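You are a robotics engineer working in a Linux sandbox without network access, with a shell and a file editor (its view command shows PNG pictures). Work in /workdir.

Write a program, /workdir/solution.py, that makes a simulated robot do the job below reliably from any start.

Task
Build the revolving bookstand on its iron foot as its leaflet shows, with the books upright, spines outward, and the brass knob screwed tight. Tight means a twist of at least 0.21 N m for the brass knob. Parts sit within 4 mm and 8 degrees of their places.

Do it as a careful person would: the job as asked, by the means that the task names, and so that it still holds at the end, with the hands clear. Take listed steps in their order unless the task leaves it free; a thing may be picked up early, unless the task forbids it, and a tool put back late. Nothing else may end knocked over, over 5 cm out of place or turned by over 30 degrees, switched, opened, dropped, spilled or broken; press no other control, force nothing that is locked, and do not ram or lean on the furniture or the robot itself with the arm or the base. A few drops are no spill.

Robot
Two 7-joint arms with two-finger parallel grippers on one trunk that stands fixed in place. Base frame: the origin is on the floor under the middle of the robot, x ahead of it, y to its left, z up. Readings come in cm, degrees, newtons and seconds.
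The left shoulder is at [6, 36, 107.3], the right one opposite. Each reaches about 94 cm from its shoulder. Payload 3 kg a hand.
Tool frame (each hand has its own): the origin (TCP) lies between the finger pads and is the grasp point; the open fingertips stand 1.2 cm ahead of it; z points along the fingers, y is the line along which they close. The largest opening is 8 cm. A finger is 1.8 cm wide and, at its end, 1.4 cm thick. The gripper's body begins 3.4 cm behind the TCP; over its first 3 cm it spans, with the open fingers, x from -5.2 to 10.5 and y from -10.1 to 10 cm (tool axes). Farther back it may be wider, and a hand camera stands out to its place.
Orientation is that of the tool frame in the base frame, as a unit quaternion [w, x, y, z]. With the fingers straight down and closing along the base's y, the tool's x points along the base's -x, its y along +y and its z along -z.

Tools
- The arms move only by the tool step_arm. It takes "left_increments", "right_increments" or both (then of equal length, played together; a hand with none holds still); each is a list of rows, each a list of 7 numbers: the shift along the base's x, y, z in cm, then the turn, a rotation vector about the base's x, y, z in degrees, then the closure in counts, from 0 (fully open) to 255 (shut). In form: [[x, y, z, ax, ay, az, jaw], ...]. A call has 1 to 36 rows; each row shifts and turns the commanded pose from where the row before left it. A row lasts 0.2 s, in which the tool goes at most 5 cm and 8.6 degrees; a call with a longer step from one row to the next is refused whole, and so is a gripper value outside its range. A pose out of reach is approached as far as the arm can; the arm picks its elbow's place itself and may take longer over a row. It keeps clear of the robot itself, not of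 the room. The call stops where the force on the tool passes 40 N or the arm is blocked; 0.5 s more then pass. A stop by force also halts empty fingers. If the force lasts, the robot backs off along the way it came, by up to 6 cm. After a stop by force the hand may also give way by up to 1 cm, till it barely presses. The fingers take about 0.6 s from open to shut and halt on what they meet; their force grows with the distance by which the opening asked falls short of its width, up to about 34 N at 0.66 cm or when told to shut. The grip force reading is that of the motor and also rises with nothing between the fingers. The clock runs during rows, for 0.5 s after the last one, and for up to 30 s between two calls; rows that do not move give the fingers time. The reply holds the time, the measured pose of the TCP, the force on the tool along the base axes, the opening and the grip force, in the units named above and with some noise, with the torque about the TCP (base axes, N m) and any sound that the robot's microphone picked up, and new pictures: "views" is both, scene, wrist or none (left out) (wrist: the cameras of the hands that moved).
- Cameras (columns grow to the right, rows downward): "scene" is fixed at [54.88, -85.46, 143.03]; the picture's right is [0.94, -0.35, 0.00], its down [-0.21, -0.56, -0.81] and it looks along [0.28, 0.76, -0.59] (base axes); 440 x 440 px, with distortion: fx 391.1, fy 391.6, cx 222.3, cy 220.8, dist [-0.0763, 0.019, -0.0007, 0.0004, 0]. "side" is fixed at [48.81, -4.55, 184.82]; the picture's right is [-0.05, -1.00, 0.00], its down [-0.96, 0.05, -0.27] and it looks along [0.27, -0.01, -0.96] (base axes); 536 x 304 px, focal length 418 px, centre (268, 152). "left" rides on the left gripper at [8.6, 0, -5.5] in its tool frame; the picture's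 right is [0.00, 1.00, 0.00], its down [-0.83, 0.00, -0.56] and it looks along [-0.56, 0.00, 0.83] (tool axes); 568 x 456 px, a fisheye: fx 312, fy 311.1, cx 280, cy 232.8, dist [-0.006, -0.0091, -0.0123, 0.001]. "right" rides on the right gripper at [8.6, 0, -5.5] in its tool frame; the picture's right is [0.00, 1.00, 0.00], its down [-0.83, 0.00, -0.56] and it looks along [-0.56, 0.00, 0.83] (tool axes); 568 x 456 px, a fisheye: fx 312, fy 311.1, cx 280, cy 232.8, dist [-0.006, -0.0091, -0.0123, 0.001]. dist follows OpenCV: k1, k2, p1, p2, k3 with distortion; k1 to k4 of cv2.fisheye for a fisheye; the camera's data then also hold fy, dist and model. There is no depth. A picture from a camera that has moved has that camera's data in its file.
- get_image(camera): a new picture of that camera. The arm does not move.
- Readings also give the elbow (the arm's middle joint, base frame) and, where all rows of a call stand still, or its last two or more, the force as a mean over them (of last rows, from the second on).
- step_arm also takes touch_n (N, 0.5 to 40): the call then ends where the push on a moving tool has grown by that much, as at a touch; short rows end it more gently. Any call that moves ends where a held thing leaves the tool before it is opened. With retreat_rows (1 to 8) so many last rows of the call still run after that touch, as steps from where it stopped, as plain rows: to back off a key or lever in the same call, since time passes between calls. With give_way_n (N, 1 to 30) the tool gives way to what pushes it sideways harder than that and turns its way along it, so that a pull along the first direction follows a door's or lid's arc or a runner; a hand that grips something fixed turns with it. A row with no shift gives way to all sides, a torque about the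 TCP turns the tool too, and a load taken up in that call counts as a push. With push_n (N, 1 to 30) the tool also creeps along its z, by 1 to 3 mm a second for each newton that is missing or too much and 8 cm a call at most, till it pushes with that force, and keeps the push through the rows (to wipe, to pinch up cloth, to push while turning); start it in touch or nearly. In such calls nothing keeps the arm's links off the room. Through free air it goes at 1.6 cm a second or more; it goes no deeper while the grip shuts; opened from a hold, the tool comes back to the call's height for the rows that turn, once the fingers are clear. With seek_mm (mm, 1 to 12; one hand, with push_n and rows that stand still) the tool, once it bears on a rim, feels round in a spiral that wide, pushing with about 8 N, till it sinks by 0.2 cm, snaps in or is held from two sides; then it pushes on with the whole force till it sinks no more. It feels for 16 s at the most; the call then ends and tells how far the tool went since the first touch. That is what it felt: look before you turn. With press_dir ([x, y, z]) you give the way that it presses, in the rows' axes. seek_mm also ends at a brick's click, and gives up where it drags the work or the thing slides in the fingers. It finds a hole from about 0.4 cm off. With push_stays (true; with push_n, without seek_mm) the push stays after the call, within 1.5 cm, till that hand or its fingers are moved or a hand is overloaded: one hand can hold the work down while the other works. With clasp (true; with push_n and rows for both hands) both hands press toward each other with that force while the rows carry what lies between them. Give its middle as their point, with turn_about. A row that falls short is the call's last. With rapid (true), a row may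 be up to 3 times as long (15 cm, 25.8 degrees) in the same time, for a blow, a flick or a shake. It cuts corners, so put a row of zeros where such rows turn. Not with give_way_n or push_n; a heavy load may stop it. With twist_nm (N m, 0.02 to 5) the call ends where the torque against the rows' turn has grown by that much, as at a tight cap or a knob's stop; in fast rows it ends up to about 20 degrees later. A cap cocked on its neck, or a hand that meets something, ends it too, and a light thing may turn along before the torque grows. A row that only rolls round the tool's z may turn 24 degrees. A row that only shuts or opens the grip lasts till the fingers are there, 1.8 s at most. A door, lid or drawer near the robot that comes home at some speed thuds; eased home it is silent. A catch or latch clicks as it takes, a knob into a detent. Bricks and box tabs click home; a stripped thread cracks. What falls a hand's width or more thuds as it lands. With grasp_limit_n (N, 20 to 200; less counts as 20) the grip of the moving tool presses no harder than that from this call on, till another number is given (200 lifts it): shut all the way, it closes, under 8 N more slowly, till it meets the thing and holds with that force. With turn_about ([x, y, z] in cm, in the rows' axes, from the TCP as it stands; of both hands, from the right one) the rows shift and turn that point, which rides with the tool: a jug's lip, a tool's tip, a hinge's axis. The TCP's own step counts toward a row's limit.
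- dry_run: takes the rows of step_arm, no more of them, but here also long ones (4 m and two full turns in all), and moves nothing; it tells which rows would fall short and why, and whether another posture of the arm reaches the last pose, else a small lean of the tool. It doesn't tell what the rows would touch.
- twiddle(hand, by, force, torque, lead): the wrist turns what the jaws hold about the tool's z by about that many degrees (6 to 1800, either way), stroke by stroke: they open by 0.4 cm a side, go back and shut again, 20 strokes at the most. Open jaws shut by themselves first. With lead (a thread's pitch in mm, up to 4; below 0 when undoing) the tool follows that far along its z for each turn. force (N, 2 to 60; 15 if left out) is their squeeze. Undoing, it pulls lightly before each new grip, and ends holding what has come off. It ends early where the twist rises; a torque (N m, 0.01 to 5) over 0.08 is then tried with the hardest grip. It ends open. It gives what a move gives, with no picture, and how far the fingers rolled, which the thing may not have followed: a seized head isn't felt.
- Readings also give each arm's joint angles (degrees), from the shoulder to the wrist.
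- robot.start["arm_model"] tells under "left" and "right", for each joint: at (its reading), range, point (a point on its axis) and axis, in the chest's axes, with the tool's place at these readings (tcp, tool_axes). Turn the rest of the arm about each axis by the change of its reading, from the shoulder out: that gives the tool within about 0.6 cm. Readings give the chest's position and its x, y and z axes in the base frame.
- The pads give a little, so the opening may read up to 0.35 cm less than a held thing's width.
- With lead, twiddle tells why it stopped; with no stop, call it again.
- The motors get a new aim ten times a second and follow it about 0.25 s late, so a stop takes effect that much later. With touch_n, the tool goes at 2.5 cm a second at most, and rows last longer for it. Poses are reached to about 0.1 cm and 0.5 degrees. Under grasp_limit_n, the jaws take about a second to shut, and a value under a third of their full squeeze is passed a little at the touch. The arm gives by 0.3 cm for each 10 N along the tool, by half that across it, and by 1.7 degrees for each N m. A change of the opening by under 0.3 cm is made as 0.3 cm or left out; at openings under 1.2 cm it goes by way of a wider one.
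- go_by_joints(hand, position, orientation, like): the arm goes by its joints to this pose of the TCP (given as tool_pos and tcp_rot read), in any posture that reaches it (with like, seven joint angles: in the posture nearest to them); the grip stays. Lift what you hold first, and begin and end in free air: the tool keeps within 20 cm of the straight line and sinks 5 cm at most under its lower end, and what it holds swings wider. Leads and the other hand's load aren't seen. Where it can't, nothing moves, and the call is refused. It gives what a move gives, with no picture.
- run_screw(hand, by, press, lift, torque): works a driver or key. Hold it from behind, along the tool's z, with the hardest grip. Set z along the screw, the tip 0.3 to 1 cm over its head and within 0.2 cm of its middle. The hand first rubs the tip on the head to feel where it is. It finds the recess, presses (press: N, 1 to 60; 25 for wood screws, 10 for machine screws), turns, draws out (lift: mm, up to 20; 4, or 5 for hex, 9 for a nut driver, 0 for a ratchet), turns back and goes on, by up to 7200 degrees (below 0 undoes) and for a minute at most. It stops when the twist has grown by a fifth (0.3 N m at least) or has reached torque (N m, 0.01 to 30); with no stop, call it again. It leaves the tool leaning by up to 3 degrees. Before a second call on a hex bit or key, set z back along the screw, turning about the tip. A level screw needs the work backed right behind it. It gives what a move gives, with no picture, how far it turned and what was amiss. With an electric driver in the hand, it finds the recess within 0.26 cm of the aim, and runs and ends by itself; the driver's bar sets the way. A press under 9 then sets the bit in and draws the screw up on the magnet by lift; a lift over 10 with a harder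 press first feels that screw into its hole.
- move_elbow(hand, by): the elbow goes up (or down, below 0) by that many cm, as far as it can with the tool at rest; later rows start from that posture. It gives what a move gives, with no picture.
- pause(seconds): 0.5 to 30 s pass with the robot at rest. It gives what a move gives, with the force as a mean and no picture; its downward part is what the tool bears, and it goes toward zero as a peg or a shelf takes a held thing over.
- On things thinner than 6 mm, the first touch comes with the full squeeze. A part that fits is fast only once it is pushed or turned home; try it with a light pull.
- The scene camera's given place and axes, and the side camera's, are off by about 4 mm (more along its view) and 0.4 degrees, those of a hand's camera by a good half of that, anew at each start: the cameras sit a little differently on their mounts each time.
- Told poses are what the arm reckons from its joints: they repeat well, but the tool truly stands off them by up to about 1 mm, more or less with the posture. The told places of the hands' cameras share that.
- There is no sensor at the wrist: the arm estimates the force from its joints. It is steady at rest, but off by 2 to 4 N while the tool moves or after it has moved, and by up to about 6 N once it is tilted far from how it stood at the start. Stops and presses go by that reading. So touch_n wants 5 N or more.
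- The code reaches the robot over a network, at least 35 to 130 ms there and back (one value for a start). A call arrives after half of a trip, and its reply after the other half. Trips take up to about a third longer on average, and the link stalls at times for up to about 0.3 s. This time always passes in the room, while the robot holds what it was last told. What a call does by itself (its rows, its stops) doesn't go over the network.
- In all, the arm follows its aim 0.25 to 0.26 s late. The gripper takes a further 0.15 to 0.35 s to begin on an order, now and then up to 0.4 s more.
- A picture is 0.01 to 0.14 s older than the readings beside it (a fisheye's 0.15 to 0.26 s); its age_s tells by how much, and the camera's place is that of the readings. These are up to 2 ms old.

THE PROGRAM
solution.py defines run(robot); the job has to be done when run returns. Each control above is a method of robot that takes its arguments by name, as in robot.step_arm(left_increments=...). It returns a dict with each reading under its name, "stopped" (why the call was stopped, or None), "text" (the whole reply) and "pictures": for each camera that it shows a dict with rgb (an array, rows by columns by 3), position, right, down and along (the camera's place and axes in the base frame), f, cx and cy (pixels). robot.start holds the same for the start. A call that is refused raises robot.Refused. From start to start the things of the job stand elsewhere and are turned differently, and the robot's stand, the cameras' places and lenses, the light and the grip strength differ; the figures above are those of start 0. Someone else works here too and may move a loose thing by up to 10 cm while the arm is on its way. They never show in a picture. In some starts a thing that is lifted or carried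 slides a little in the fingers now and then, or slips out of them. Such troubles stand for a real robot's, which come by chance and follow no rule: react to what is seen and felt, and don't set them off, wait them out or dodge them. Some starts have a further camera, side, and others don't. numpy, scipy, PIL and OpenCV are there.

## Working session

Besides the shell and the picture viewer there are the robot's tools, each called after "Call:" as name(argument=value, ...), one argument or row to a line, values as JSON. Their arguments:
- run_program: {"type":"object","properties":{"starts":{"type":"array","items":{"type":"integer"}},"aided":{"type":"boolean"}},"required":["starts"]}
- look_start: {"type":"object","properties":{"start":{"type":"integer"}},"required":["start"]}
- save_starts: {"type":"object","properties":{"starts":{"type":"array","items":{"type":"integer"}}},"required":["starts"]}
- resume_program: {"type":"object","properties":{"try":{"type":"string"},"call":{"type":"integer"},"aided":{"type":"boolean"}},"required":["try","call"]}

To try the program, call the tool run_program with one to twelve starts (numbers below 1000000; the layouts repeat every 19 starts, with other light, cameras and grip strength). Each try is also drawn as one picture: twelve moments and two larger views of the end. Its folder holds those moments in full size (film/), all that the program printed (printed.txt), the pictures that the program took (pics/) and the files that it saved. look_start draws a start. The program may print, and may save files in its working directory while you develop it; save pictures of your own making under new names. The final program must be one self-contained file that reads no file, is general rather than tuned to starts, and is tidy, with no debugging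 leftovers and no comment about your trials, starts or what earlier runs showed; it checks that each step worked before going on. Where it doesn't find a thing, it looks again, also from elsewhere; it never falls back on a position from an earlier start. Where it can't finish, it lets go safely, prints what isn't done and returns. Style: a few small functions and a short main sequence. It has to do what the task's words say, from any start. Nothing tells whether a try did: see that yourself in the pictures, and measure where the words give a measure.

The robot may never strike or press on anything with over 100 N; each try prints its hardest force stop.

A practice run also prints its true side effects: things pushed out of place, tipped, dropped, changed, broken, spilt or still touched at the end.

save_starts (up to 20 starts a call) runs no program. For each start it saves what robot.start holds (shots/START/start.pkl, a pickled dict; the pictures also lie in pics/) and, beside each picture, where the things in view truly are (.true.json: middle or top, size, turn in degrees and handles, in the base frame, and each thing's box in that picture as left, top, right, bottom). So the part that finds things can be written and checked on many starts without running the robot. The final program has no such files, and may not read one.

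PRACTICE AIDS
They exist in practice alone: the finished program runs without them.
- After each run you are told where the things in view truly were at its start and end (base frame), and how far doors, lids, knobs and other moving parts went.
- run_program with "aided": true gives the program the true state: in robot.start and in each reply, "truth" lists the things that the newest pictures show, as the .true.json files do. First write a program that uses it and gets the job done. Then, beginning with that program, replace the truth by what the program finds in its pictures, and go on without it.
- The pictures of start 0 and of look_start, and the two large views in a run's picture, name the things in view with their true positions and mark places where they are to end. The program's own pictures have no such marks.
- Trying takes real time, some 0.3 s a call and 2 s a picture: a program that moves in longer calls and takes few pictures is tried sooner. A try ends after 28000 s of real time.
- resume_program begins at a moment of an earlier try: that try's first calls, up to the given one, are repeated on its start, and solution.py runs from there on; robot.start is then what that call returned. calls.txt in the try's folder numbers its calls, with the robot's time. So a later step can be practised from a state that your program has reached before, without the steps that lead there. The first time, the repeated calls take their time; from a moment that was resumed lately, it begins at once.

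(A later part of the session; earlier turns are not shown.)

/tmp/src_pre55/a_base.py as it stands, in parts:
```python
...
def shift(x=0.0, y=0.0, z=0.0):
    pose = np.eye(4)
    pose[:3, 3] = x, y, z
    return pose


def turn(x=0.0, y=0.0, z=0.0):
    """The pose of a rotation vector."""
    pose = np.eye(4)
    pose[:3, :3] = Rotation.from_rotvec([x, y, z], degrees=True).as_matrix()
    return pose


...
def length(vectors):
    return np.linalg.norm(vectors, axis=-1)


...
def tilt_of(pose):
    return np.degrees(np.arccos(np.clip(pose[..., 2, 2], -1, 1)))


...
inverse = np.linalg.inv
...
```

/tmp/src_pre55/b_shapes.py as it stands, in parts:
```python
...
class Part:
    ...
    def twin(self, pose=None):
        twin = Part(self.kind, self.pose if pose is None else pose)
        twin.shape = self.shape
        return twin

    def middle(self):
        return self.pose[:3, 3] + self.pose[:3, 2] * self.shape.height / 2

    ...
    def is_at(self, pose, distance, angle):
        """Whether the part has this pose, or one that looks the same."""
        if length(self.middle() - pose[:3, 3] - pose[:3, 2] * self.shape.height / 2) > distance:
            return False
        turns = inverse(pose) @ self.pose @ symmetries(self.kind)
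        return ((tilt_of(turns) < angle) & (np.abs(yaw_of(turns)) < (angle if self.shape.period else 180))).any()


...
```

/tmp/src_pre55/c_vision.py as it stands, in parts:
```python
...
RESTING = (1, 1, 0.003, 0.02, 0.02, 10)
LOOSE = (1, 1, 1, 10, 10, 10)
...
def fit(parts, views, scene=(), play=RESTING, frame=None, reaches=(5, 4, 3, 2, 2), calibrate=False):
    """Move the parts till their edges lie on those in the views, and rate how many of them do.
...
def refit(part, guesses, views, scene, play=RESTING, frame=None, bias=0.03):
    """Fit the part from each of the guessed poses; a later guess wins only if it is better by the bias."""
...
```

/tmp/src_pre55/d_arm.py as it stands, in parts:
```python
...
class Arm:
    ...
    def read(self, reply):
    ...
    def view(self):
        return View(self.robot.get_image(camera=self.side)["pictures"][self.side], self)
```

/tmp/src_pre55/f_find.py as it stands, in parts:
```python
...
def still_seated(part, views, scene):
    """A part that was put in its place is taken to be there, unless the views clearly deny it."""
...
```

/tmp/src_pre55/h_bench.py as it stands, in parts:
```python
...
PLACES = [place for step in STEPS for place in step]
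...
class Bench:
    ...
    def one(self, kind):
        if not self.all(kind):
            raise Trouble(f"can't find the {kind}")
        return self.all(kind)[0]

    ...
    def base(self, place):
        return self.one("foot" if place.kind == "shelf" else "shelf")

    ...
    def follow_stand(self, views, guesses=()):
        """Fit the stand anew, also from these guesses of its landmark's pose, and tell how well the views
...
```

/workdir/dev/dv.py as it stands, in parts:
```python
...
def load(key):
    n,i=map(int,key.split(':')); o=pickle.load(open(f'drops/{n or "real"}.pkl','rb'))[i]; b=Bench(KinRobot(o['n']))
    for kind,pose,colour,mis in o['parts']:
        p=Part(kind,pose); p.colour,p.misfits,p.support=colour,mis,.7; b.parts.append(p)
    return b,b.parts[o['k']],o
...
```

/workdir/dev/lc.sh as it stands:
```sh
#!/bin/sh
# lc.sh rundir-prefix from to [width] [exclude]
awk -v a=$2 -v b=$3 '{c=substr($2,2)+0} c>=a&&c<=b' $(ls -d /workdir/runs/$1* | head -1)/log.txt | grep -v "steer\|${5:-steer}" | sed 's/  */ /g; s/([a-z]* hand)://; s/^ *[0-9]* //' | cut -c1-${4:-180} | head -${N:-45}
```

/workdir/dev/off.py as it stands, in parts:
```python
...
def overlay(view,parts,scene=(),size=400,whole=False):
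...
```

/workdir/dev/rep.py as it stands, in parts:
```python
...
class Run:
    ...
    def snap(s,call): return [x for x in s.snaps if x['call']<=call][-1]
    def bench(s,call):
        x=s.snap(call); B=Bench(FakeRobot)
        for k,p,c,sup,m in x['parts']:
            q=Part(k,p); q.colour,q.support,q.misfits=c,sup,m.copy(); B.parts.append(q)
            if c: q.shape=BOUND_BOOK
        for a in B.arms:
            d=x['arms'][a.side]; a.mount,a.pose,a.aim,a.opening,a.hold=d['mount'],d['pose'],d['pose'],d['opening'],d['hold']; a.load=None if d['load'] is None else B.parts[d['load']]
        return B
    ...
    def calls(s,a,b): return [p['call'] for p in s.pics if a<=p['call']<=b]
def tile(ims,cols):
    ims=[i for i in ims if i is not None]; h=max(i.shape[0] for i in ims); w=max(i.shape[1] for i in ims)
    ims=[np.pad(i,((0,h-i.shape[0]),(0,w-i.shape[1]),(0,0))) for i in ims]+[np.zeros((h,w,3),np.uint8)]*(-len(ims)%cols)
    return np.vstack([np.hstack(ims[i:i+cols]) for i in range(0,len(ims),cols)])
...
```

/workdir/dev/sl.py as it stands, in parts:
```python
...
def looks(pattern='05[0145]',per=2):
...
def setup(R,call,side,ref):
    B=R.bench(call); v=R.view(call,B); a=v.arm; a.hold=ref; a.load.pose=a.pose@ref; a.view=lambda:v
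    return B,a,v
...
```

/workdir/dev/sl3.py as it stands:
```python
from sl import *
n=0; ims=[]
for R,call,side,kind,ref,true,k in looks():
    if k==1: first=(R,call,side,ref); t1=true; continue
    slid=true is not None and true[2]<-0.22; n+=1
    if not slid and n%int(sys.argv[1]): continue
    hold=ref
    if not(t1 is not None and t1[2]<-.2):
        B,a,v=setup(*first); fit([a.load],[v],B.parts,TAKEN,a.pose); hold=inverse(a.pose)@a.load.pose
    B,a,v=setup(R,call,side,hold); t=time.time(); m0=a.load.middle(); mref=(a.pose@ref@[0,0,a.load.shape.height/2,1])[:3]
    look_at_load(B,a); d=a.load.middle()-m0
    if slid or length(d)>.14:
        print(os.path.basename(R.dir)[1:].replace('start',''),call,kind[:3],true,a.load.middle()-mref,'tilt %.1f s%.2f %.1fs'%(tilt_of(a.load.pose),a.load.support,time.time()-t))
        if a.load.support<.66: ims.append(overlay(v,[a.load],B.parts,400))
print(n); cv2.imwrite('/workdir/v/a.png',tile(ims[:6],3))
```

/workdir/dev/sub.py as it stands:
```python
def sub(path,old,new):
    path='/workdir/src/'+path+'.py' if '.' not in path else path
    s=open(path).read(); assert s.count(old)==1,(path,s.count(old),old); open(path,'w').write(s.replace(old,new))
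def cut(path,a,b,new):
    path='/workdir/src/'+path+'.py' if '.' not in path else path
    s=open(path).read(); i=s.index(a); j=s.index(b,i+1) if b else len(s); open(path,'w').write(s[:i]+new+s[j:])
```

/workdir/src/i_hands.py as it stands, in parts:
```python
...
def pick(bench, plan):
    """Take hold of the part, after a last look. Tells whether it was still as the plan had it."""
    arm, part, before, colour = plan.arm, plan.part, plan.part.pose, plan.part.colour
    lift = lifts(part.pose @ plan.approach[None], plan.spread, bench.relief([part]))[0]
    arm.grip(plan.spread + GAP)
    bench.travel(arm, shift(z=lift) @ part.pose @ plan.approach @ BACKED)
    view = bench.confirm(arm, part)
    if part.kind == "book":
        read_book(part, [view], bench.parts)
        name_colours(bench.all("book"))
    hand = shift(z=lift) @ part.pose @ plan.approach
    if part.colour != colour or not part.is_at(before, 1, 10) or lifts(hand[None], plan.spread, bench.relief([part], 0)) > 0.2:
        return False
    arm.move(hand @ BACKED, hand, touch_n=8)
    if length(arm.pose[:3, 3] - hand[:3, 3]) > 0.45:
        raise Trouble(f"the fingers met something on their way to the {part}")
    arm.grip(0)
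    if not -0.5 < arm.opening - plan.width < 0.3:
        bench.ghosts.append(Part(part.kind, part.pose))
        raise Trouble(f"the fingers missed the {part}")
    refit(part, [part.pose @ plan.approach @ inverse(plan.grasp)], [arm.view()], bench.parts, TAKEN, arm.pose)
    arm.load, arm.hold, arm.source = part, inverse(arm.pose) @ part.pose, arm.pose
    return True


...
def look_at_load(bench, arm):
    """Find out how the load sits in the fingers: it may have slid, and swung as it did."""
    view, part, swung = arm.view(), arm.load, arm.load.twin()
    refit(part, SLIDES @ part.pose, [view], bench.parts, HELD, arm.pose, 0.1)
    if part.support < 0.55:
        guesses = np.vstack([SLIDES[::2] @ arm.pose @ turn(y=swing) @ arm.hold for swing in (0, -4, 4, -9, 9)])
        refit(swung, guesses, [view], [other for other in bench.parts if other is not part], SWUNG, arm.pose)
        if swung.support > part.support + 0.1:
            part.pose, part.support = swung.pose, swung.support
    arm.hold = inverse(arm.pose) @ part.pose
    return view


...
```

View /workdir/v/a.png

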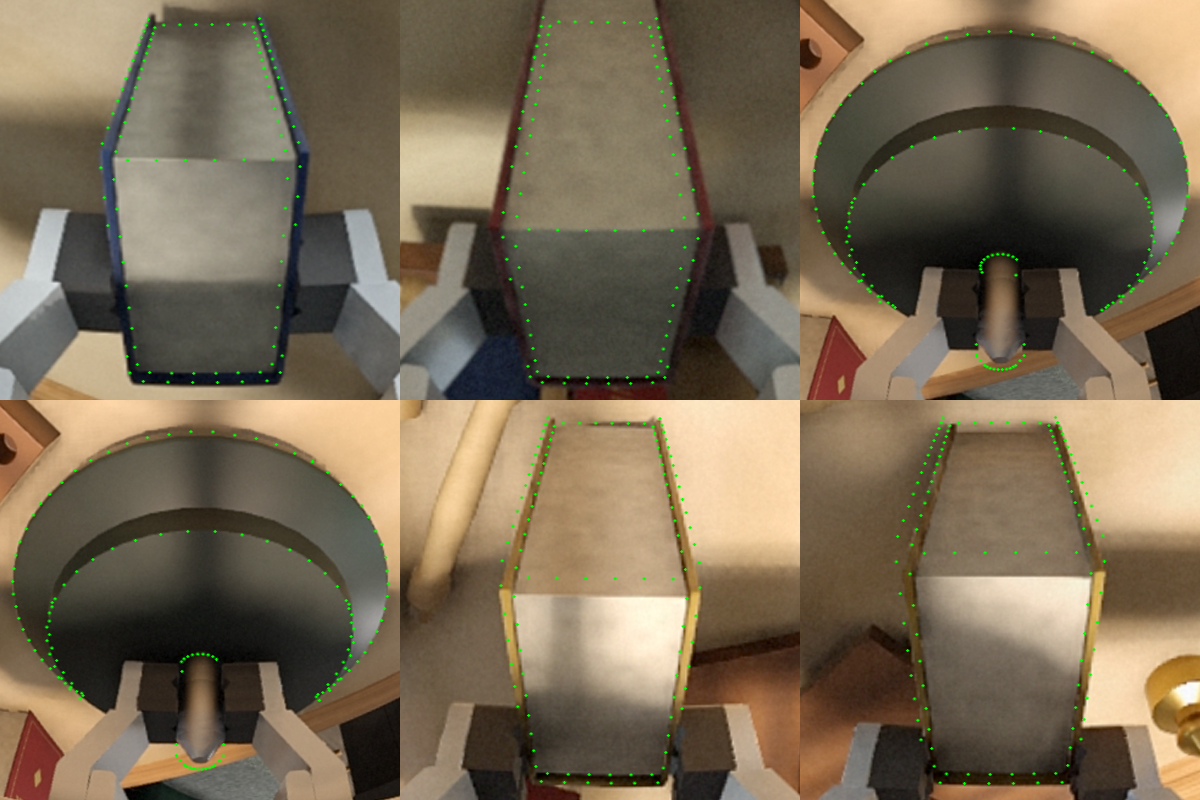

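```bash
cd /workdir/dev && cat > _e.py <<'E'
from sub import *
sub('i_hands','''        guesses = np.vstack([SLIDES[::2] @ arm.pose @ turn(y=swing) @ arm.hold for swing in (0, -4, 4, -9, 9)])
''','''        guesses = np.vstack([SLIDES[::2] @ arm.pose @ shift(x) @ turn(y=swing) @ arm.hold for x in (0, -0.3, 0.3) for swing in (0, -6, 6)])
''')
sub('i_hands','''    refit(part, [part.pose @ plan.approach @ inverse(plan.grasp)], [arm.view()], bench.parts, TAKEN, arm.pose)
''','''    hold = inverse(arm.pose) @ part.pose @ plan.approach @ inverse(plan.grasp)
    refit(part, [arm.pose @ shift(x) @ hold for x in (0, -0.15, 0.15, -0.3, 0.3)], [arm.view()], bench.parts, TAKEN, arm.pose)
''')
sub('sl3.py','fit([a.load],[v],B.parts,TAKEN,a.pose)','refit(a.load, [a.pose @ shift(x) @ hold for x in (0, -0.15, 0.15, -0.3, 0.3)], [v], B.parts, TAKEN, a.pose)')
E
python3 _e.py; python3 sl3.py 2 2>&1 | grep -v "div\|she"; cat /tmp/rall_d.out | tail; cd ..; sh dev/lc.sh 055_start91 296 312 170;  sh dev/lc.sh 055_start91 370 385 170; sh dev/lc.sh 055_start95 420 433 170
```

```text
50_77 464 boo [ 0.59 -0.29  0.01] [-0.19  0.04 -0.69] tilt 2.3 s0.46 2.4s
50_78 86 foo [ 0.06 -0.09  0.07] [-0.01 -0.09  0.2 ] tilt 0.5 s0.66 0.4s
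50_78 716 top None [-0.04  0.04 -0.4 ] tilt 0.2 s0.74 0.4s
51_78 38 boo [-0.01 -0.16 -0.03] [-0.02  0.13  0.04] tilt 1.7 s0.77 0.4s
51_78 73 foo [-0.   -0.    0.03] [-0.   -0.03  0.2 ] tilt 0.3 s0.63 0.4s
51_78 586 boo [ 0.07  0.07 -0.3 ] [ 0.02 -0.06 -0.3 ] tilt 0.6 s0.73 0.6s
51_84 428 boo [-0.06 -0.37 -1.69] [-0.   -0.15 -1.76] tilt 2.6 s0.63 0.3s
51_84 488 boo [-0.03  0.14 -1.3 ] [-0.04  0.09 -1.32] tilt 0.3 s0.70 0.2s
51_84 518 boo [ 0.45 -0.26 -1.35] [ 0.36 -0.2  -1.41] tilt 1.7 s0.67 2.3s
54_86 245 boo [-0.04  0.09  0.01] [ 0.   -0.02  0.13] tilt 0.4 s0.72 2.2s
54_86 395 pos [ 0.01 -0.06 -0.33] [ 0.02  0.05 -0.2 ] tilt 1.0 s0.60 0.4s
55_91 123 boo [ 0.55  0.33 -1.42] [ 0.08  0.14 -1.29] tilt 2.0 s0.37 2.0s
55_94 165 boo [ 0.04 -0.09 -1.69] [ 0.05 -0.01 -1.7 ] tilt 3.9 s0.80 0.5s
522
c297 * l 7 row 5  TOUCH [72.77, -4.53, 87.77] F [0.9, -1.8, 1.8] o 0.74
c298 -> height_over 1.01
c300 -> look_at_load s0.66/28 dhold [ 0.6 0.09 -0.01 0.14 2.89 0.08]
c300 -> sight shelf [68.53 -3.14 76.90 y57.8 t0.1] s0.74/174 T[ 0.03 -0.03 -0.03] | rel [-0.03 -0.13 1.46 y179.2 t0.6]
c306 -> height_over 0.12
c309 !! follow the divider doesn't seem to sit in its place
c309 TROUBLE the divider doesn't seem to sit in its place
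c309 let_go 
c312 * l 3 row 2 (row 2: the arm is stretched; short by 1.8 cm and 0.0 degrees) [73.21, -4.57, 98.32] F [2.7, -2.8, -0.9] o 2.03
c371 * l 7 row 5  TOUCH [70.05, 1.11, 87.52] F [-0.3, -1.0, 1.5] o 0.74
c372 -> height_over 0.88
c374 -> look_at_load s0.69/25 dhold [ 0.19 -0.01 -0. 0.59 0.69 0.79]
c374 -> sight shelf [68.61 -3.15 76.85 y57.7 t0.1] s0.74/174 T[ 0.11 -0.05 -0.08] | rel [0.01 0.01 1.61 y-179.9 t0.5]
c380 -> height_over 0.02
c383 !! follow the divider doesn't seem to sit in its place
c383 TROUBLE the divider doesn't seem to sit in its place
c383 let_go 
c420 insert 
c421 -> look_at_load s0.88/25 dhold [-0.05 -0.03 -0. 0.4 0.1 0.19]
c421 -> sight shelf [68.50 -0.29 76.86 y55.0 t0.1] s0.78/174 T[ 0.01 -0.18 -0.06] | rel [1.22 -0.09 1.80 y-179.5 t0.3]
c423 -> look_at_load s0.82/25 dhold [ 0.06 0.02 -0. 0.26 0.65 0.41]
c423 -> sight shelf [68.52 -0.31 76.86 y55.0 t0.1] s0.78/174 T[ 0.02 -0.2 -0.06] | rel [0.05 -0.05 1.41 y-179.7 t0.4]
c428 -> height_over 0.09
c431 !! follow the divider doesn't seem to sit in its place
c431 TROUBLE the divider doesn't seem to sit in its place
c431 let_go 
```

```bash
cd /workdir/dev && grep -n -A14 "^def still_seated" ../src/f_find.py; cat > ck.py <<'E'
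from rep import *
import re
ims=[]
for d in sorted(glob.glob('/workdir/keep/05[45]*')):
    R=Run(os.path.basename(d)); L=open(d+'/log.txt').read(); out=[]
    for m in re.finditer(r'c(\d+) +(?:-> check|!! follow the) (divider|post) (\S+)',L):
        c=int(m[1]); kind=m[2]
        if not R.calls(c,c): continue
        B=R.bench(c-1); a=next((a for a in B.arms if a.load),None)
        if not a: continue
        part=a.load; a.load=None; v=R.view(c,B)
        place=min((p for p in PLACES if p.kind==kind),key=lambda p:length((B.base(p).pose@p.pose-part.pose)[:2,3]))
        part.pose=B.base(place).pose@place.pose; B.follow_stand([v]); p0=part.pose
        ok=still_seated(part,[v],B.parts); out.append('%s%.2f%s'%(kind[0],part.support,'' if ok else '!'))
        if not ok: ims.append(overlay(v,[part,B.one('shelf')],B.parts,400))
    print(os.path.basename(d),*out)
cv2.imwrite('/workdir/v/a.png',tile(ims[:6],3))
E
python3 ck.py
```

```text
43:def still_seated(part, views, scene):
44-    """A part that was put in its place is taken to be there, unless the views clearly deny it."""
45-    seated, loose, others = part.twin(), part.twin(), [other for other in scene if other is not part]
46-    astray, play = (shift(x=0.8), RESTING) if part.kind == "book" else (shift(z=0.9), LOOSE)
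47-    fit([seated], views, others, LEANING)
48-    refit(loose, [part.pose, part.pose @ astray], views, others, play)
49-    part.support = max(seated.support, loose.support)
50-    return part.support > POSSIBLE and (loose.support < seated.support + 0.12 or loose.is_at(part.pose, 0.3, 7))
51-
52-
53-class Search:
54-    """Makes out the parts in a set of views. Ghosts are finds that have proved wrong. What the
55-    earliest views bear out as well, with all parts accounted for, belongs to the room."""
56-
57-    def __init__(self, views, ghosts=(), earliest=(), flat=False):
054_start85 d0.91 d0.84 d0.88 d0.82 p0.76 p0.68 p0.79 p0.81
054_start86 d0.88 d0.84 d0.87 d0.90 p0.65 p0.66 p0.71!
054_start87 d0.86 d0.79 d0.85 d0.79 p0.77 p0.68 p0.73 p0.70
054_start88 d0.89 d0.81 d0.84 d0.85 p0.75 p0.72 p0.73 p0.76
054_start89 d0.89 d0.90 d0.88 d0.82 p0.69 p0.67 p0.73 p0.78
054_start90 d0.89 d0.86 d0.91 d0.84 p0.74 p0.72 p0.74 p0.77
055_start90 d0.86 d0.86 d0.91 d0.84 p0.73 p0.75 p0.74 p0.78
055_start91 d0.83 d0.79 d0.78! d0.85! p0.72 p0.59 p0.78 p0.73
055_start92 d0.93 d0.90 d0.90 d0.91 p0.72 p0.65 p0.68 p0.69
055_start93 d0.88 d0.83 d0.83 d0.85 p0.61 p0.65 p0.74 p0.76
055_start94 d0.89 d0.84 d0.91 d0.90 p0.73 p0.62 p0.77 p0.78
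055_start95 d0.90 d0.82 d0.84 d0.86! p0.74 p0.65 p0.77 p0.80
```

View /workdir/v/a.png

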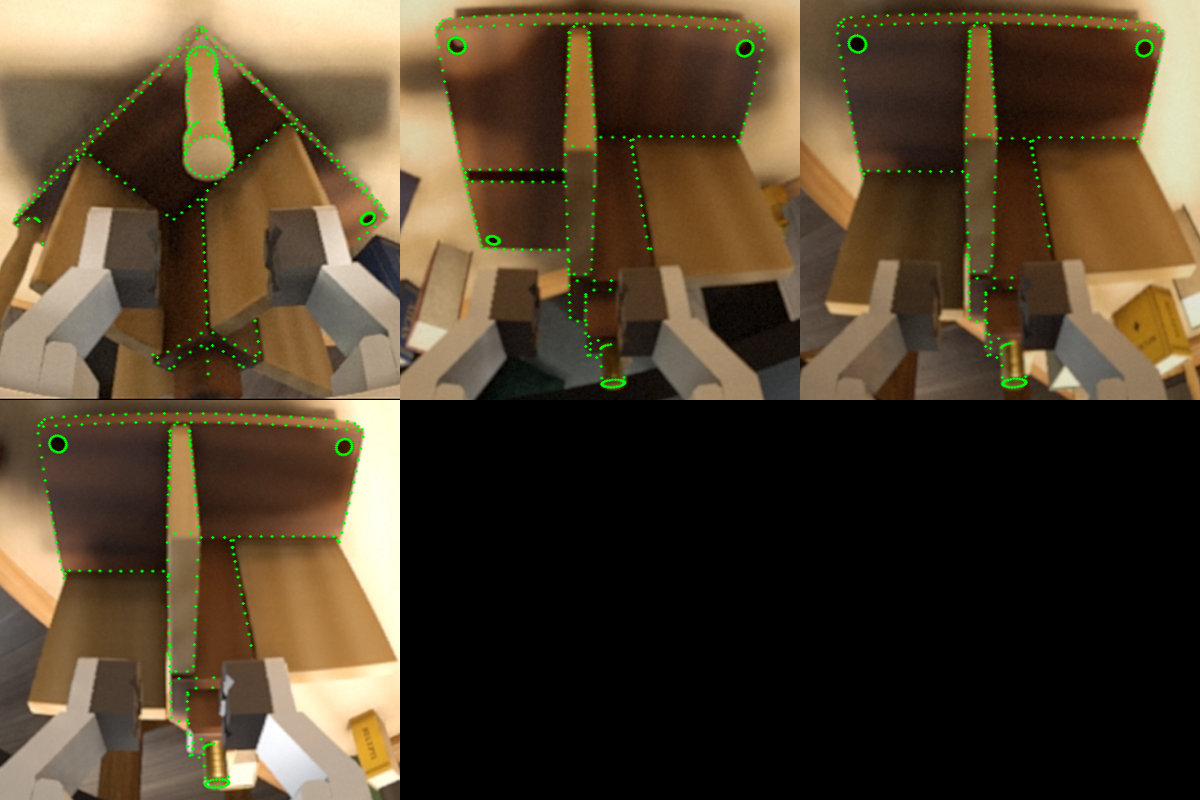

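```bash
cd /workdir/dev && cat > _e.py <<'E'
from sub import *
sub('f_find','''    astray, play = (shift(x=0.8), RESTING) if part.kind == "book" else (shift(z=0.9), LOOSE)
''','''    astray, play, near = (shift(x=0.8), RESTING, 0.3) if part.kind == "book" else (shift(z=0.9), LOOSE, 0.6)
''')
sub('f_find','loose.is_at(part.pose, 0.3, 7))','loose.is_at(part.pose, near, 7))')
E
python3 _e.py; python3 ck.py | grep '!'; cd ..; sh dev/lc.sh 055_start91 598 745 230 "look_at_load\|sight"
```

```text
054_start86 d0.88 d0.84 d0.87 d0.90 p0.65 p0.66 p0.71!
c601 -> confirm red book [63.39 14.51 74.89 y119.9 t0.0] s0.79/58 T[ 0.09 0.01 -0.01]
c603 -> pick True o3.01 [62.09 16.61 81.87 y-60.0 t0.1]
c606 * l 17 row 8  the held thing left the tool [75.01, 11.34, 83.65] F [2.2, -0.8, 1.7] o 0.0
c606 !! follow the red book slipped out of the fingers
c606 TROUBLE the red book slipped out of the fingers
c606 let_go 
c624 * go_by_joints {'hand': 'left', 'position': [47.92, 47.96, 105.66], 'orientation': [-0.0019999940000270003, -0.0009999970000135001, 0.9999970000135, 0.0009999970000135001], 'like': [-16, -18, 0, 140, 0, 58, -16]} None []
c638 * go_by_joints {'hand': 'right', 'position': [48.03, -48.0, 105.68], 'orientation': [0.0, -0.0039999680003839945, 0.9999920000959986, 0.0], 'like': [-16, -18, 0, 140, 0, 58, -16]} None []
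c638 recognise 12 views
c638 -> recognise True placed 12; weak/tilted: divider [64.26 -1.74 77.25 y147.8 t0.1] s0.36/26 T[ 0.25 0.25 -0.12]; knob [56.41 -10.52 74.44 y-4.3 t24.8] s0.54/150 ; red book [67.88 11.69 76.34 y85.5 t89.8] s0.59/313 T[ 0.06 -0.0
c664 recognise 20 views
c664 -> recognise True placed 12; weak/tilted: divider [64.24 -1.72 77.25 y147.7 t0.1] s0.35/26 T[ 0.24 0.27 -0.12]; red book [67.88 11.74 76.36 y84.7 t89.7] s0.54/761 T[ 0.07 -0.03 -0.02]; knob [56.40 -10.57 74.51 y-4.5 t24.4] s0
c664 drag DRAG left red book [67.88 11.74 76.36 y84.7 t89.7] -> [68.73 14.96 76.36 y129.7 t89.7] touch [71.18 10.75 79.07 y-135.0 t0.0]
c668 -> confirm red book [67.87 11.67 76.36 y84.8 t89.7] s0.71/69 T[ 0.06 -0.1 -0.02]
c670 * l 9 row 6  TOUCH [71.13, 10.7, 79.15] F [1.7, 0.1, 1.7] o 0.61
c674 !! drag the red book isn't where it was expected
c674 TROUBLE the red book isn't where it was expected
c674 let_go 
c704 recognise 12 views
c704 -> recognise True placed 12; weak/tilted: divider [64.25 -1.73 77.24 y147.9 t0.1] s0.39/26 T[ 0.24 0.16 -0.13]; knob [56.39 -10.56 74.47 y-3.0 t24.9] s0.57/147 ; red book [68.31 15.10 76.31 y113.0 t89.4] s0.72/300 T[ 0.12 -0.
c730 recognise 20 views
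c730 -> recognise True placed 12; weak/tilted: divider [64.24 -1.73 77.24 y147.8 t0.1] s0.35/26 T[ 0.23 0.17 -0.13]; red book [68.29 15.08 76.33 y113.2 t89.6] s0.57/704 T[ 0.11 -0.07 -0.1 ]; knob [56.37 -10.58 74.51 y-3.2 t24.2] s
c730 follow left red book ASIDE cost 17.3 [68.29 15.08 76.33 y113.2 t89.6] -> [76.00 13.25 74.90 y0.0 t0.0]
c730 pick w5.5 s5.5 g[0. 0. 3.8]
c734 -> confirm red book [67.77 14.68 76.33 y113.1 t89.6] s0.59/44 T[-0.41 -0.47 -0.1 ]
c736 -> pick True o5.50 [71.22 16.17 76.61 y-157.1 t30.3]
c740 set_down 
```

```bash
cd /workdir; sh dev/lc.sh 055_start91 845 866 200 "sight"; sh dev/lc.sh 055_start91 900 925 250 "sight\|go_by"; echo; sh dev/lc.sh 055_start94 855 1060 250 "go_by\|recognise [0-9]"
```

```text
c849 -> check yellow book [65.45 -6.35 78.25 y-121.0 t0.1] s0.85/58 T[ 0.04 0.04 -0.05]
c849 follow right yellow book ASIDE cost 1.8 [70.51 -27.40 74.88 y29.9 t0.1] -> [63.50 -17.25 74.90 y-90.0 t0.0]
c849 pick w3.0 s3.0 g[2.45 0. 7. ]
c853 -> confirm yellow book [70.47 -27.29 74.88 y30.0 t0.1] s0.83/61 T[ 0.07 0.11 -0.02]
c855 -> pick True o3.01 [72.67 -26.01 81.86 y30.0 t0.1]
c857 -> look_at_load s0.81/59 dhold [-0.01 0.04 -0.01 0.18 0.2 0.32]
c858 set_down 
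c859 -> look_at_load s0.08/59 dhold [ 0.04 0.03 -0.02 0.29 0.4 0.28]
c860 * r 2 row 1  TOUCH [63.55, -19.73, 83.36] F [-1.8, -0.4, -1.7] o 2.91
c861 * r 7 row 3  TOUCH [63.59, -19.74, 83.35] F [-2.0, -0.4, -0.4] o 2.91
c864 !! set_down the yellow book isn't where it was expected
c864 TROUBLE the yellow book isn't where it was expected
c864 let_go 
c907 recognise 16 views
c907 -> recognise True placed 16; weak/tilted: knob [56.39 -10.56 74.53 y-4.4 t25.3] s0.52/235 
c907 follow right yellow book PLACE cost -5.6 [63.65 -21.67 74.90 y-89.2 t0.0] -> [61.66 -6.48 78.21 y-121.4 t0.1]
c907 pick w3.0 s3.0 g[2.45 0. 7. ]
c914 -> confirm yellow book [63.55 -21.61 74.90 y-89.4 t0.0] s0.83/58 T[-0.05 0.09 -0. ]
c916 -> pick True o3.01 [63.60 -24.07 81.92 y90.5 t0.4]
c918 -> look_at_load s0.81/51 dhold [-0.01 0. -0.01 0.12 -0.18 0.18]
c919 slide_in 
c920 -> look_at_load s0.77/52 dhold [-0.04 0.01 -0.02 0.18 -0.37 0.11]

c856 -> confirm yellow book [65.22 -7.22 78.22 y-118.3 t0.1] s0.85/58 T[ 0.01 -0.02 -0.08]
c856 push_home 
c863 -> check yellow book [66.12 -5.42 78.23 y-117.9 t0.1] s0.87/58 T[-0.09 0.08 -0.07]
c863 follow right yellow book PLACE cost -10.5 [70.44 -30.75 74.88 y-89.6 t0.0] -> [62.35 -5.69 78.22 y-117.9 t0.1]
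c863 pick w3.0 s3.0 g[2.45 0. 7. ]
c867 -> confirm yellow book [70.37 -30.81 74.88 y-89.7 t0.0] s0.86/58 T[-0.03 -0.01 -0.02]
c869 -> pick True o3.00 [70.29 -33.26 81.91 y90.0 t0.1]
c871 -> look_at_load s0.52/51 dhold [-0.51 0.1 0.39 -0.29 -5.71 0.33]
c872 slide_in 
c873 -> look_at_load s0.59/51 dhold [-0.45 0.08 0.41 -0.09 -5.29 0.5 ]
c873 -> sight shelf [69.11 -1.97 76.83 y62.1 t0.1] s0.78/174 T[-0. 0.13 -0.09] | rel [7.04 -0.08 0.75 y-0.1 t0.3]
c882 !! follow the yellow book isn't where it was expected
c882 TROUBLE the yellow book isn't where it was expected
c882 let_go 
c912 -> recognise True placed 16; weak/tilted: knob [56.19 -21.60 74.35 y-0.5 t22.8] s0.49/138 ; yellow book [61.01 -8.35 77.62 y-118.8 t89.5] s0.64/275 T[ 0.06 0.03 -0.01]
c942 -> recognise True placed 16; weak/tilted: yellow book [61.04 -8.37 77.64 y-119.5 t89.5] s0.68/887 T[0.06 0.03 0. ]; knob [56.23 -21.60 74.40 y-0.5 t22.7] s0.50/324 
c942 follow right yellow book ASIDE cost 19.1 [61.04 -8.37 77.64 y-119.5 t89.5] -> [67.00 -17.75 74.90 y90.0 t0.0]
c942 pick w3.0 s3.0 g[-1.7 0. 6.5]
c948 -> confirm yellow book [61.05 -8.36 77.64 y-118.9 t89.5] s0.89/35 T[0.1 0.02 0. ]
c950 -> pick True o3.00 [57.93 -14.06 79.28 y-119.2 t45.7]
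c952 -> look_at_load s0.50/35 dhold [-0.2 0.05 0.67 -0.07 -0.47 0.12]
c954 * r 36 row 24 (row 24: joint 7 at its end (1 is at the shoulder); short by 1.1 cm and 7.0 degrees) [65.36, -21.01, 82.99] F [-3.5, 0.0, -2.9] o 3.0
c954 !! follow the right hand didn't get through (out of reach)
c954 TROUBLE the right hand didn't get through (out of reach)
c954 let_go 
c956 * r 3 row 1 (row 1: joint 7 at its end (1 is at the shoulder); short by 0.5 cm and 0.0 degrees) [65.27, -21.02, 83.95] F [-0.5, -0.4, -3.5] o 3.0
c990 -> recognise True placed 16; weak/tilted: knob [56.25 -21.58 74.39 y0.0 t22.9] s0.53/140 ; yellow book [67.99 -16.16 77.65 y-142.5 t89.8] s0.67/339 T[0.05 0.05 0.03]
c1020 -> recognise True placed 16; weak/tilted: yellow book [68.00 -16.17 77.68 y-142.9 t89.5] s0.70/1070 T[0.06 0.04 0.05]; knob [56.23 -21.62 74.46 y-0.2 t22.3] s0.52/317 
c1020 follow right yellow book ASIDE cost 16.6 [68.00 -16.17 77.68 y-142.9 t89.5] -> [67.00 -17.75 74.90 y90.0 t0.0]
c1020 pick w3.0 s3.0 g[-1.7 0. 6.5]
c1024 -> confirm yellow book [68.01 -16.11 77.68 y-142.6 t89.5] s0.79/61 T[0.09 0.08 0.05]
c1026 -> pick True o3.00 [62.79 -20.09 79.32 y-142.6 t60.6]
c1028 -> look_at_load s0.92/34 dhold [-0.1 0.09 0.02 0.02 -0.73 0.35]
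c1029 set_down 
c1030 -> look_at_load s0.85/34 dhold [-0.19 0.05 0.04 0.14 -1.32 0.01]
c1035 -> confirm yellow book [67.02 -17.92 74.90 y90.3 t0.0] s0.75/61 T[-0.08 -0.02 -0. ]
c1035 follow right yellow book PLACE cost -4.1 [67.02 -17.92 74.90 y90.3 t0.0] -> [62.34 -5.78 78.21 y-118.1 t0.1]
c1035 pick w3.0 s3.0 g[2.45 0. 7. ]
c1041 -> confirm yellow book [67.13 -17.87 74.90 y89.9 t0.0] s0.81/58 T[ 0.03 0.03 -0. ]
c1043 -> pick True o3.00 [67.06 -15.45 81.94 y-90.1 t0.2]
c1045 -> look_at_load s0.71/45 dhold [-0.04 -0.03 0. 0.13 0.05 0.2 ]
c1046 slide_in 
c1047 -> look_at_load s0.78/53 dhold [-0.06 -0.01 -0. 0.05 -0.11 0.3 ]
c1047 -> sight shelf [69.12 -2.09 76.82 y61.9 t0.1] s0.78/174 T[ 0.02 0.01 -0.1 ] | rel [7.20 -0.14 0.65 y0.2 t0.2]
c1056 -> confirm yellow book [62.43 -5.84 78.21 y-117.9 t0.1] s0.87/58 T[ 0.02 0.06 -0.09]
```

```bash
cd /workdir/dev && cat > sl4.py <<'E'
from sl import *
ims=[]
for R,call,side,kind,ref,true,k in looks():
    s=R.snap(call); sup=s['parts'][s['arms'][side]['load']][3]
    if kind!='book' or sup>.56: continue
    B,a,v=setup(R,call,side,ref); t=time.time(); m0=a.load.middle()
    look_at_load(B,a); d=a.load.middle()-m0
    if length(d)<.3 and a.load.support>.5: continue
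    print(os.path.basename(R.dir)[1:].replace('start',''),call,k,'%.2f'%sup,true,d,'tilt %.1f s%.2f %.1fs'%(tilt_of(a.load.pose),a.load.support,time.time()-t))
    im=overlay(v,[a.load],B.parts,320); cv2.putText(im,str(call),(5,20),0,.7,(0,255,255),2); ims.append(im)
cv2.imwrite('/workdir/v/a.png',tile(ims[-16:],4))
E
python3 sl4.py; cat /tmp/rall_d.out | tail -3
```

```text
50_77 462 1 0.43 [ 0.54 -0.33 -0.01] [ 0.24 -0.1  -0.29] tilt 0.6 s0.62 3.2s
50_77 477 1 0.45 [ 0.53 -0.34 -0.01] [ 0.54 -0.35 -0.02] tilt 0.6 s0.68 1.8s
50_77 661 1 0.49 [ 0.01 -0.    0.  ] [ 0.13 -0.09 -0.26] tilt 1.1 s0.54 3.2s
50_80 73 1 0.55 [0.04 0.08 0.04] [ 0.24  0.01 -0.32] tilt 0.2 s0.65 2.8s
51_78 626 1 0.40 [-0.46  0.13  0.05] [-0.43  0.13  0.14] tilt 0.1 s0.80 2.3s
51_80 337 1 0.51 [-0.11  0.14  0.03] [ 0.03  0.27 -0.3 ] tilt 0.2 s0.62 2.7s
51_81 69 1 0.51 [-0.    0.13  0.03] [ 0.25  0.08 -0.48] tilt 0.9 s0.65 2.2s
51_83 53 1 0.48 [ 0.11 -0.05 -0.  ] [ 0.17 -0.21 -0.47] tilt 0.5 s0.59 2.0s
51_83 622 1 0.47 [-0.01 -0.06  0.06] [-0.01 -0.01 -0.  ] tilt 0.4 s0.47 2.4s
51_84 425 1 0.19 [-0.01  0.5  -1.74] [ 0.04  0.47 -1.77] tilt 0.4 s0.65 2.4s
51_84 428 2 0.50 [-0.06 -0.37 -1.69] [-0.   -0.15 -1.76] tilt 2.6 s0.63 0.4s
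51_84 488 2 0.26 [-0.03  0.14 -1.3 ] [-0.04  0.09 -1.32] tilt 0.2 s0.71 0.5s
51_84 518 2 0.34 [ 0.45 -0.26 -1.35] [ 0.34 -0.19 -1.3 ] tilt 1.2 s0.65 3.2s
54_89 55 1 0.48 [0.02 0.03 0.03] [ 0.06 -0.02 -0.3 ] tilt 0.2 s0.63 0.5s
55_91 69 1 0.47 [-0.    0.01 -0.01] [-0.17 -0.21 -0.25] tilt 1.0 s0.57 2.0s
55_91 123 2 0.20 [ 0.55  0.33 -1.42] [ 0.31  0.35 -1.35] tilt 1.8 s0.51 2.6s
55_91 738 1 0.29 [0.57 0.31 0.08] [0.21 0.09 0.13] tilt 89.0 s0.49 2.5s
55_91 859 2 0.08 None [-0.05  0.01  0.01] tilt 0.4 s0.08 2.2s
55_94 125 1 0.47 [-0.03  0.03 -0.05] [-0.07 -0.04 -0.44] tilt 0.9 s0.57 0.4s
55_94 128 2 0.49 [-0.07  0.09  0.02] [-0.02  0.06 -0.4 ] tilt 0.8 s0.57 0.5s
55_94 160 1 0.19 [-0.08  0.14 -1.67] [-0.04  0.09 -1.7 ] tilt 1.0 s0.66 0.5s
55_94 165 2 0.34 [ 0.04 -0.09 -1.69] [ 0.05 -0.01 -1.7 ] tilt 3.9 s0.80 0.6s
55_94 802 1 0.54 None [-0.02  0.04 -0.03] tilt 90.4 s0.50 2.8s
55_94 805 2 0.53 None [-0.03 -0.02  0.52] tilt 0.5 s0.87 2.4s
55_94 871 1 0.52 [-0.08  0.1   0.04] [-0.08  0.3  -0.38] tilt 0.5 s0.66 3.2s
55_94 952 1 0.50 [ 0.05 -0.03  0.1 ] [ 0.21  0.29 -0.59] tilt 90.8 s0.65 2.1s
```

View /workdir/v/a.png

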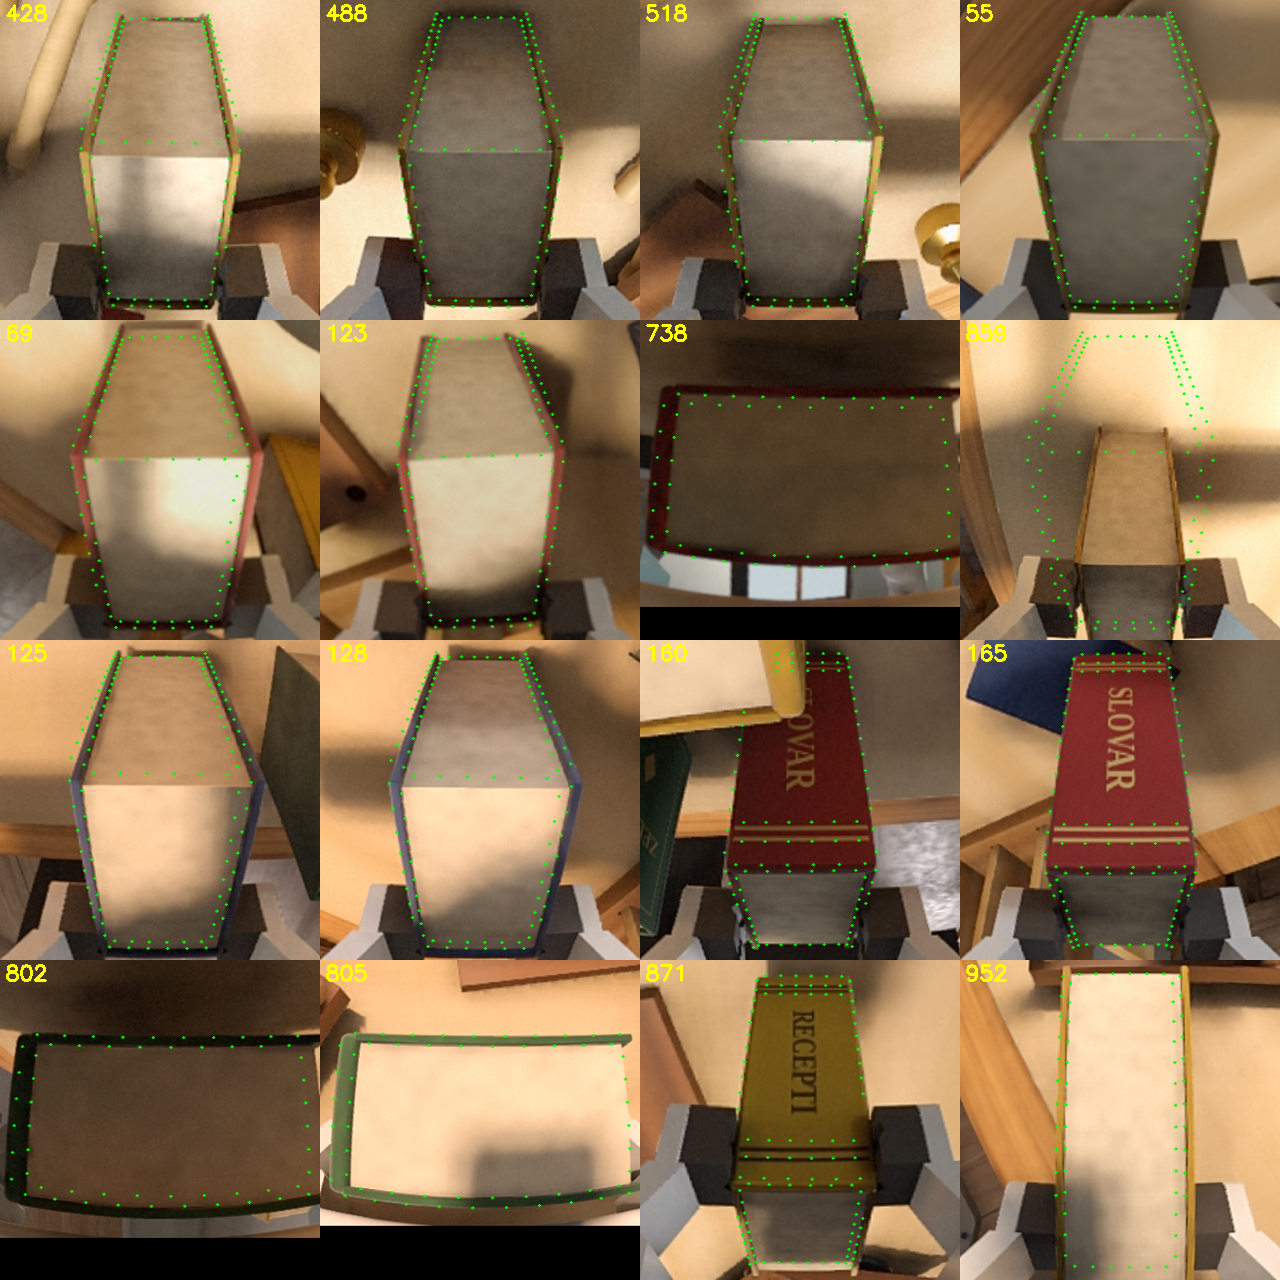

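```bash
cd /workdir/dev && cat > sl4.py <<'E'
from sl import *
ims=[]; n=0
for R,call,side,kind,ref,true,k in looks():
    if kind not in sys.argv[1]: continue
    if k==1:
        hold=ref
        if not(true is not None and true[2]<-.2):
            B,a,v=setup(R,call,side,ref); refit(a.load, [a.pose @ shift(x) @ hold for x in (0, -0.15, 0.15, -0.3, 0.3,-.45,.45)], [v], B.parts, TAKEN, a.pose); hold=inverse(a.pose)@a.load.pose; s0=a.load.support
    B,a,v=setup(R,call,side,hold); q=a.load.twin(); fit([q],[v],[p for p in B.parts if p is not a.load],HELD,a.pose); n+=1
    if q.support>.7 and kind=='book': continue
    t=time.time(); m0=a.load.middle(); mref=(a.pose@ref@[0,0,a.load.shape.height/2,1])[:3]
    look_at_load(B,a); d=a.load.middle()-m0
    if length(d)<.15 or (true is not None and abs(true[2]-d[2])<.15): continue
    print(os.path.basename(R.dir)[1:].replace('start',''),call,k,'s0 %.2f q %.2f'%(s0,q.support),true,m0-mref,d,'tilt %.1f s%.2f'%(tilt_of(a.load.pose),a.load.support))
    for p in (q,a.load):
        im=overlay(v,[p],[x for x in B.parts if x is not a.load],320); cv2.putText(im,str(call),(5,20),0,.7,(0,255,255),2); ims.append(im)
print(n); cv2.imwrite('/workdir/v/a.png',tile(ims[-16:],4))
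E
python3 sl4.py book; cat /tmp/rall_d.out | tail -3
```

```text
50_77 661 1 s0 0.48 q 0.53 [ 0.01 -0.    0.  ] [0.08 0.1  0.02] [ 0.03 -0.21 -0.23] tilt 0.7 s0.64
50_78 613 1 s0 0.51 q 0.51 [ 0.11  0.11 -0.02] [ 0.34 -0.19 -0.05] [-0.02  0.05 -0.34] tilt 2.0 s0.71
51_78 628 2 s0 0.40 q 0.49 [-0.45  0.27 -0.01] [-0.17  0.05 -0.09] [-0.1   0.14  0.18] tilt 3.3 s0.75
51_81 69 1 s0 0.51 q 0.53 [-0.    0.13  0.03] [0. 0. 0.] [ 0.27  0.08 -0.33] tilt 0.4 s0.65
51_83 53 1 s0 0.48 q 0.47 [ 0.11 -0.05 -0.  ] [ 0.03  0.05 -0.  ] [ 0.1  -0.14 -0.39] tilt 1.2 s0.62
51_83 57 2 s0 0.48 q 0.49 [-0.07 -0.08 -0.02] [ 0.03 -0.06 -0.  ] [-0.03 -0.01 -0.26] tilt 2.4 s0.61
54_88 114 2 s0 0.62 q 0.64 None [ 0.03  0.06 -0.01] [-0.02 -0.    0.16] tilt 0.6 s0.80
55_94 802 1 s0 0.54 q 0.54 None [-0.    0.12 -0.07] [0.03 0.39 0.15] tilt 90.2 s0.79
521
top off 1 hops 0.0 F 1 50:15 H 0
top off-near 1 hops 0.0 F 1 47:4 H 0
[(('carry', 'unreachable', 'roll'), 29), (('carry', 'unreachable'), 26), (('pick', 'unreachable', 'roll'), 8), (('carry', 'load', 'post', 'shelf'), 8), (('set_down', 'hand', 'book'), 6), (('pick', 'unreachable'), 4), (('carry', 'hand', 'mat'), 4), (('carry', 'load', 'post', 'divider'), 4), (('drag', 'unreachable'), 3), (('pick', 'hand', 'mat'), 3), (('pick', 'hand', 'book'), 3), (('carry', 'load', 'shelf', 'foot'), 2), (('drag', 'hand', 'book'), 2), (('carry', 'load', 'book', 'book'), 1), (('insert', 'unreachable', 'roll'), 1), (('release', 'unreachable', 'roll'), 1), (('carry', 'hand', 'book'), 1), (('drag', 'hand', 'divider'), 1), (('release', 'hand', 'book'), 1), (('carry', 'load', 'book'
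```

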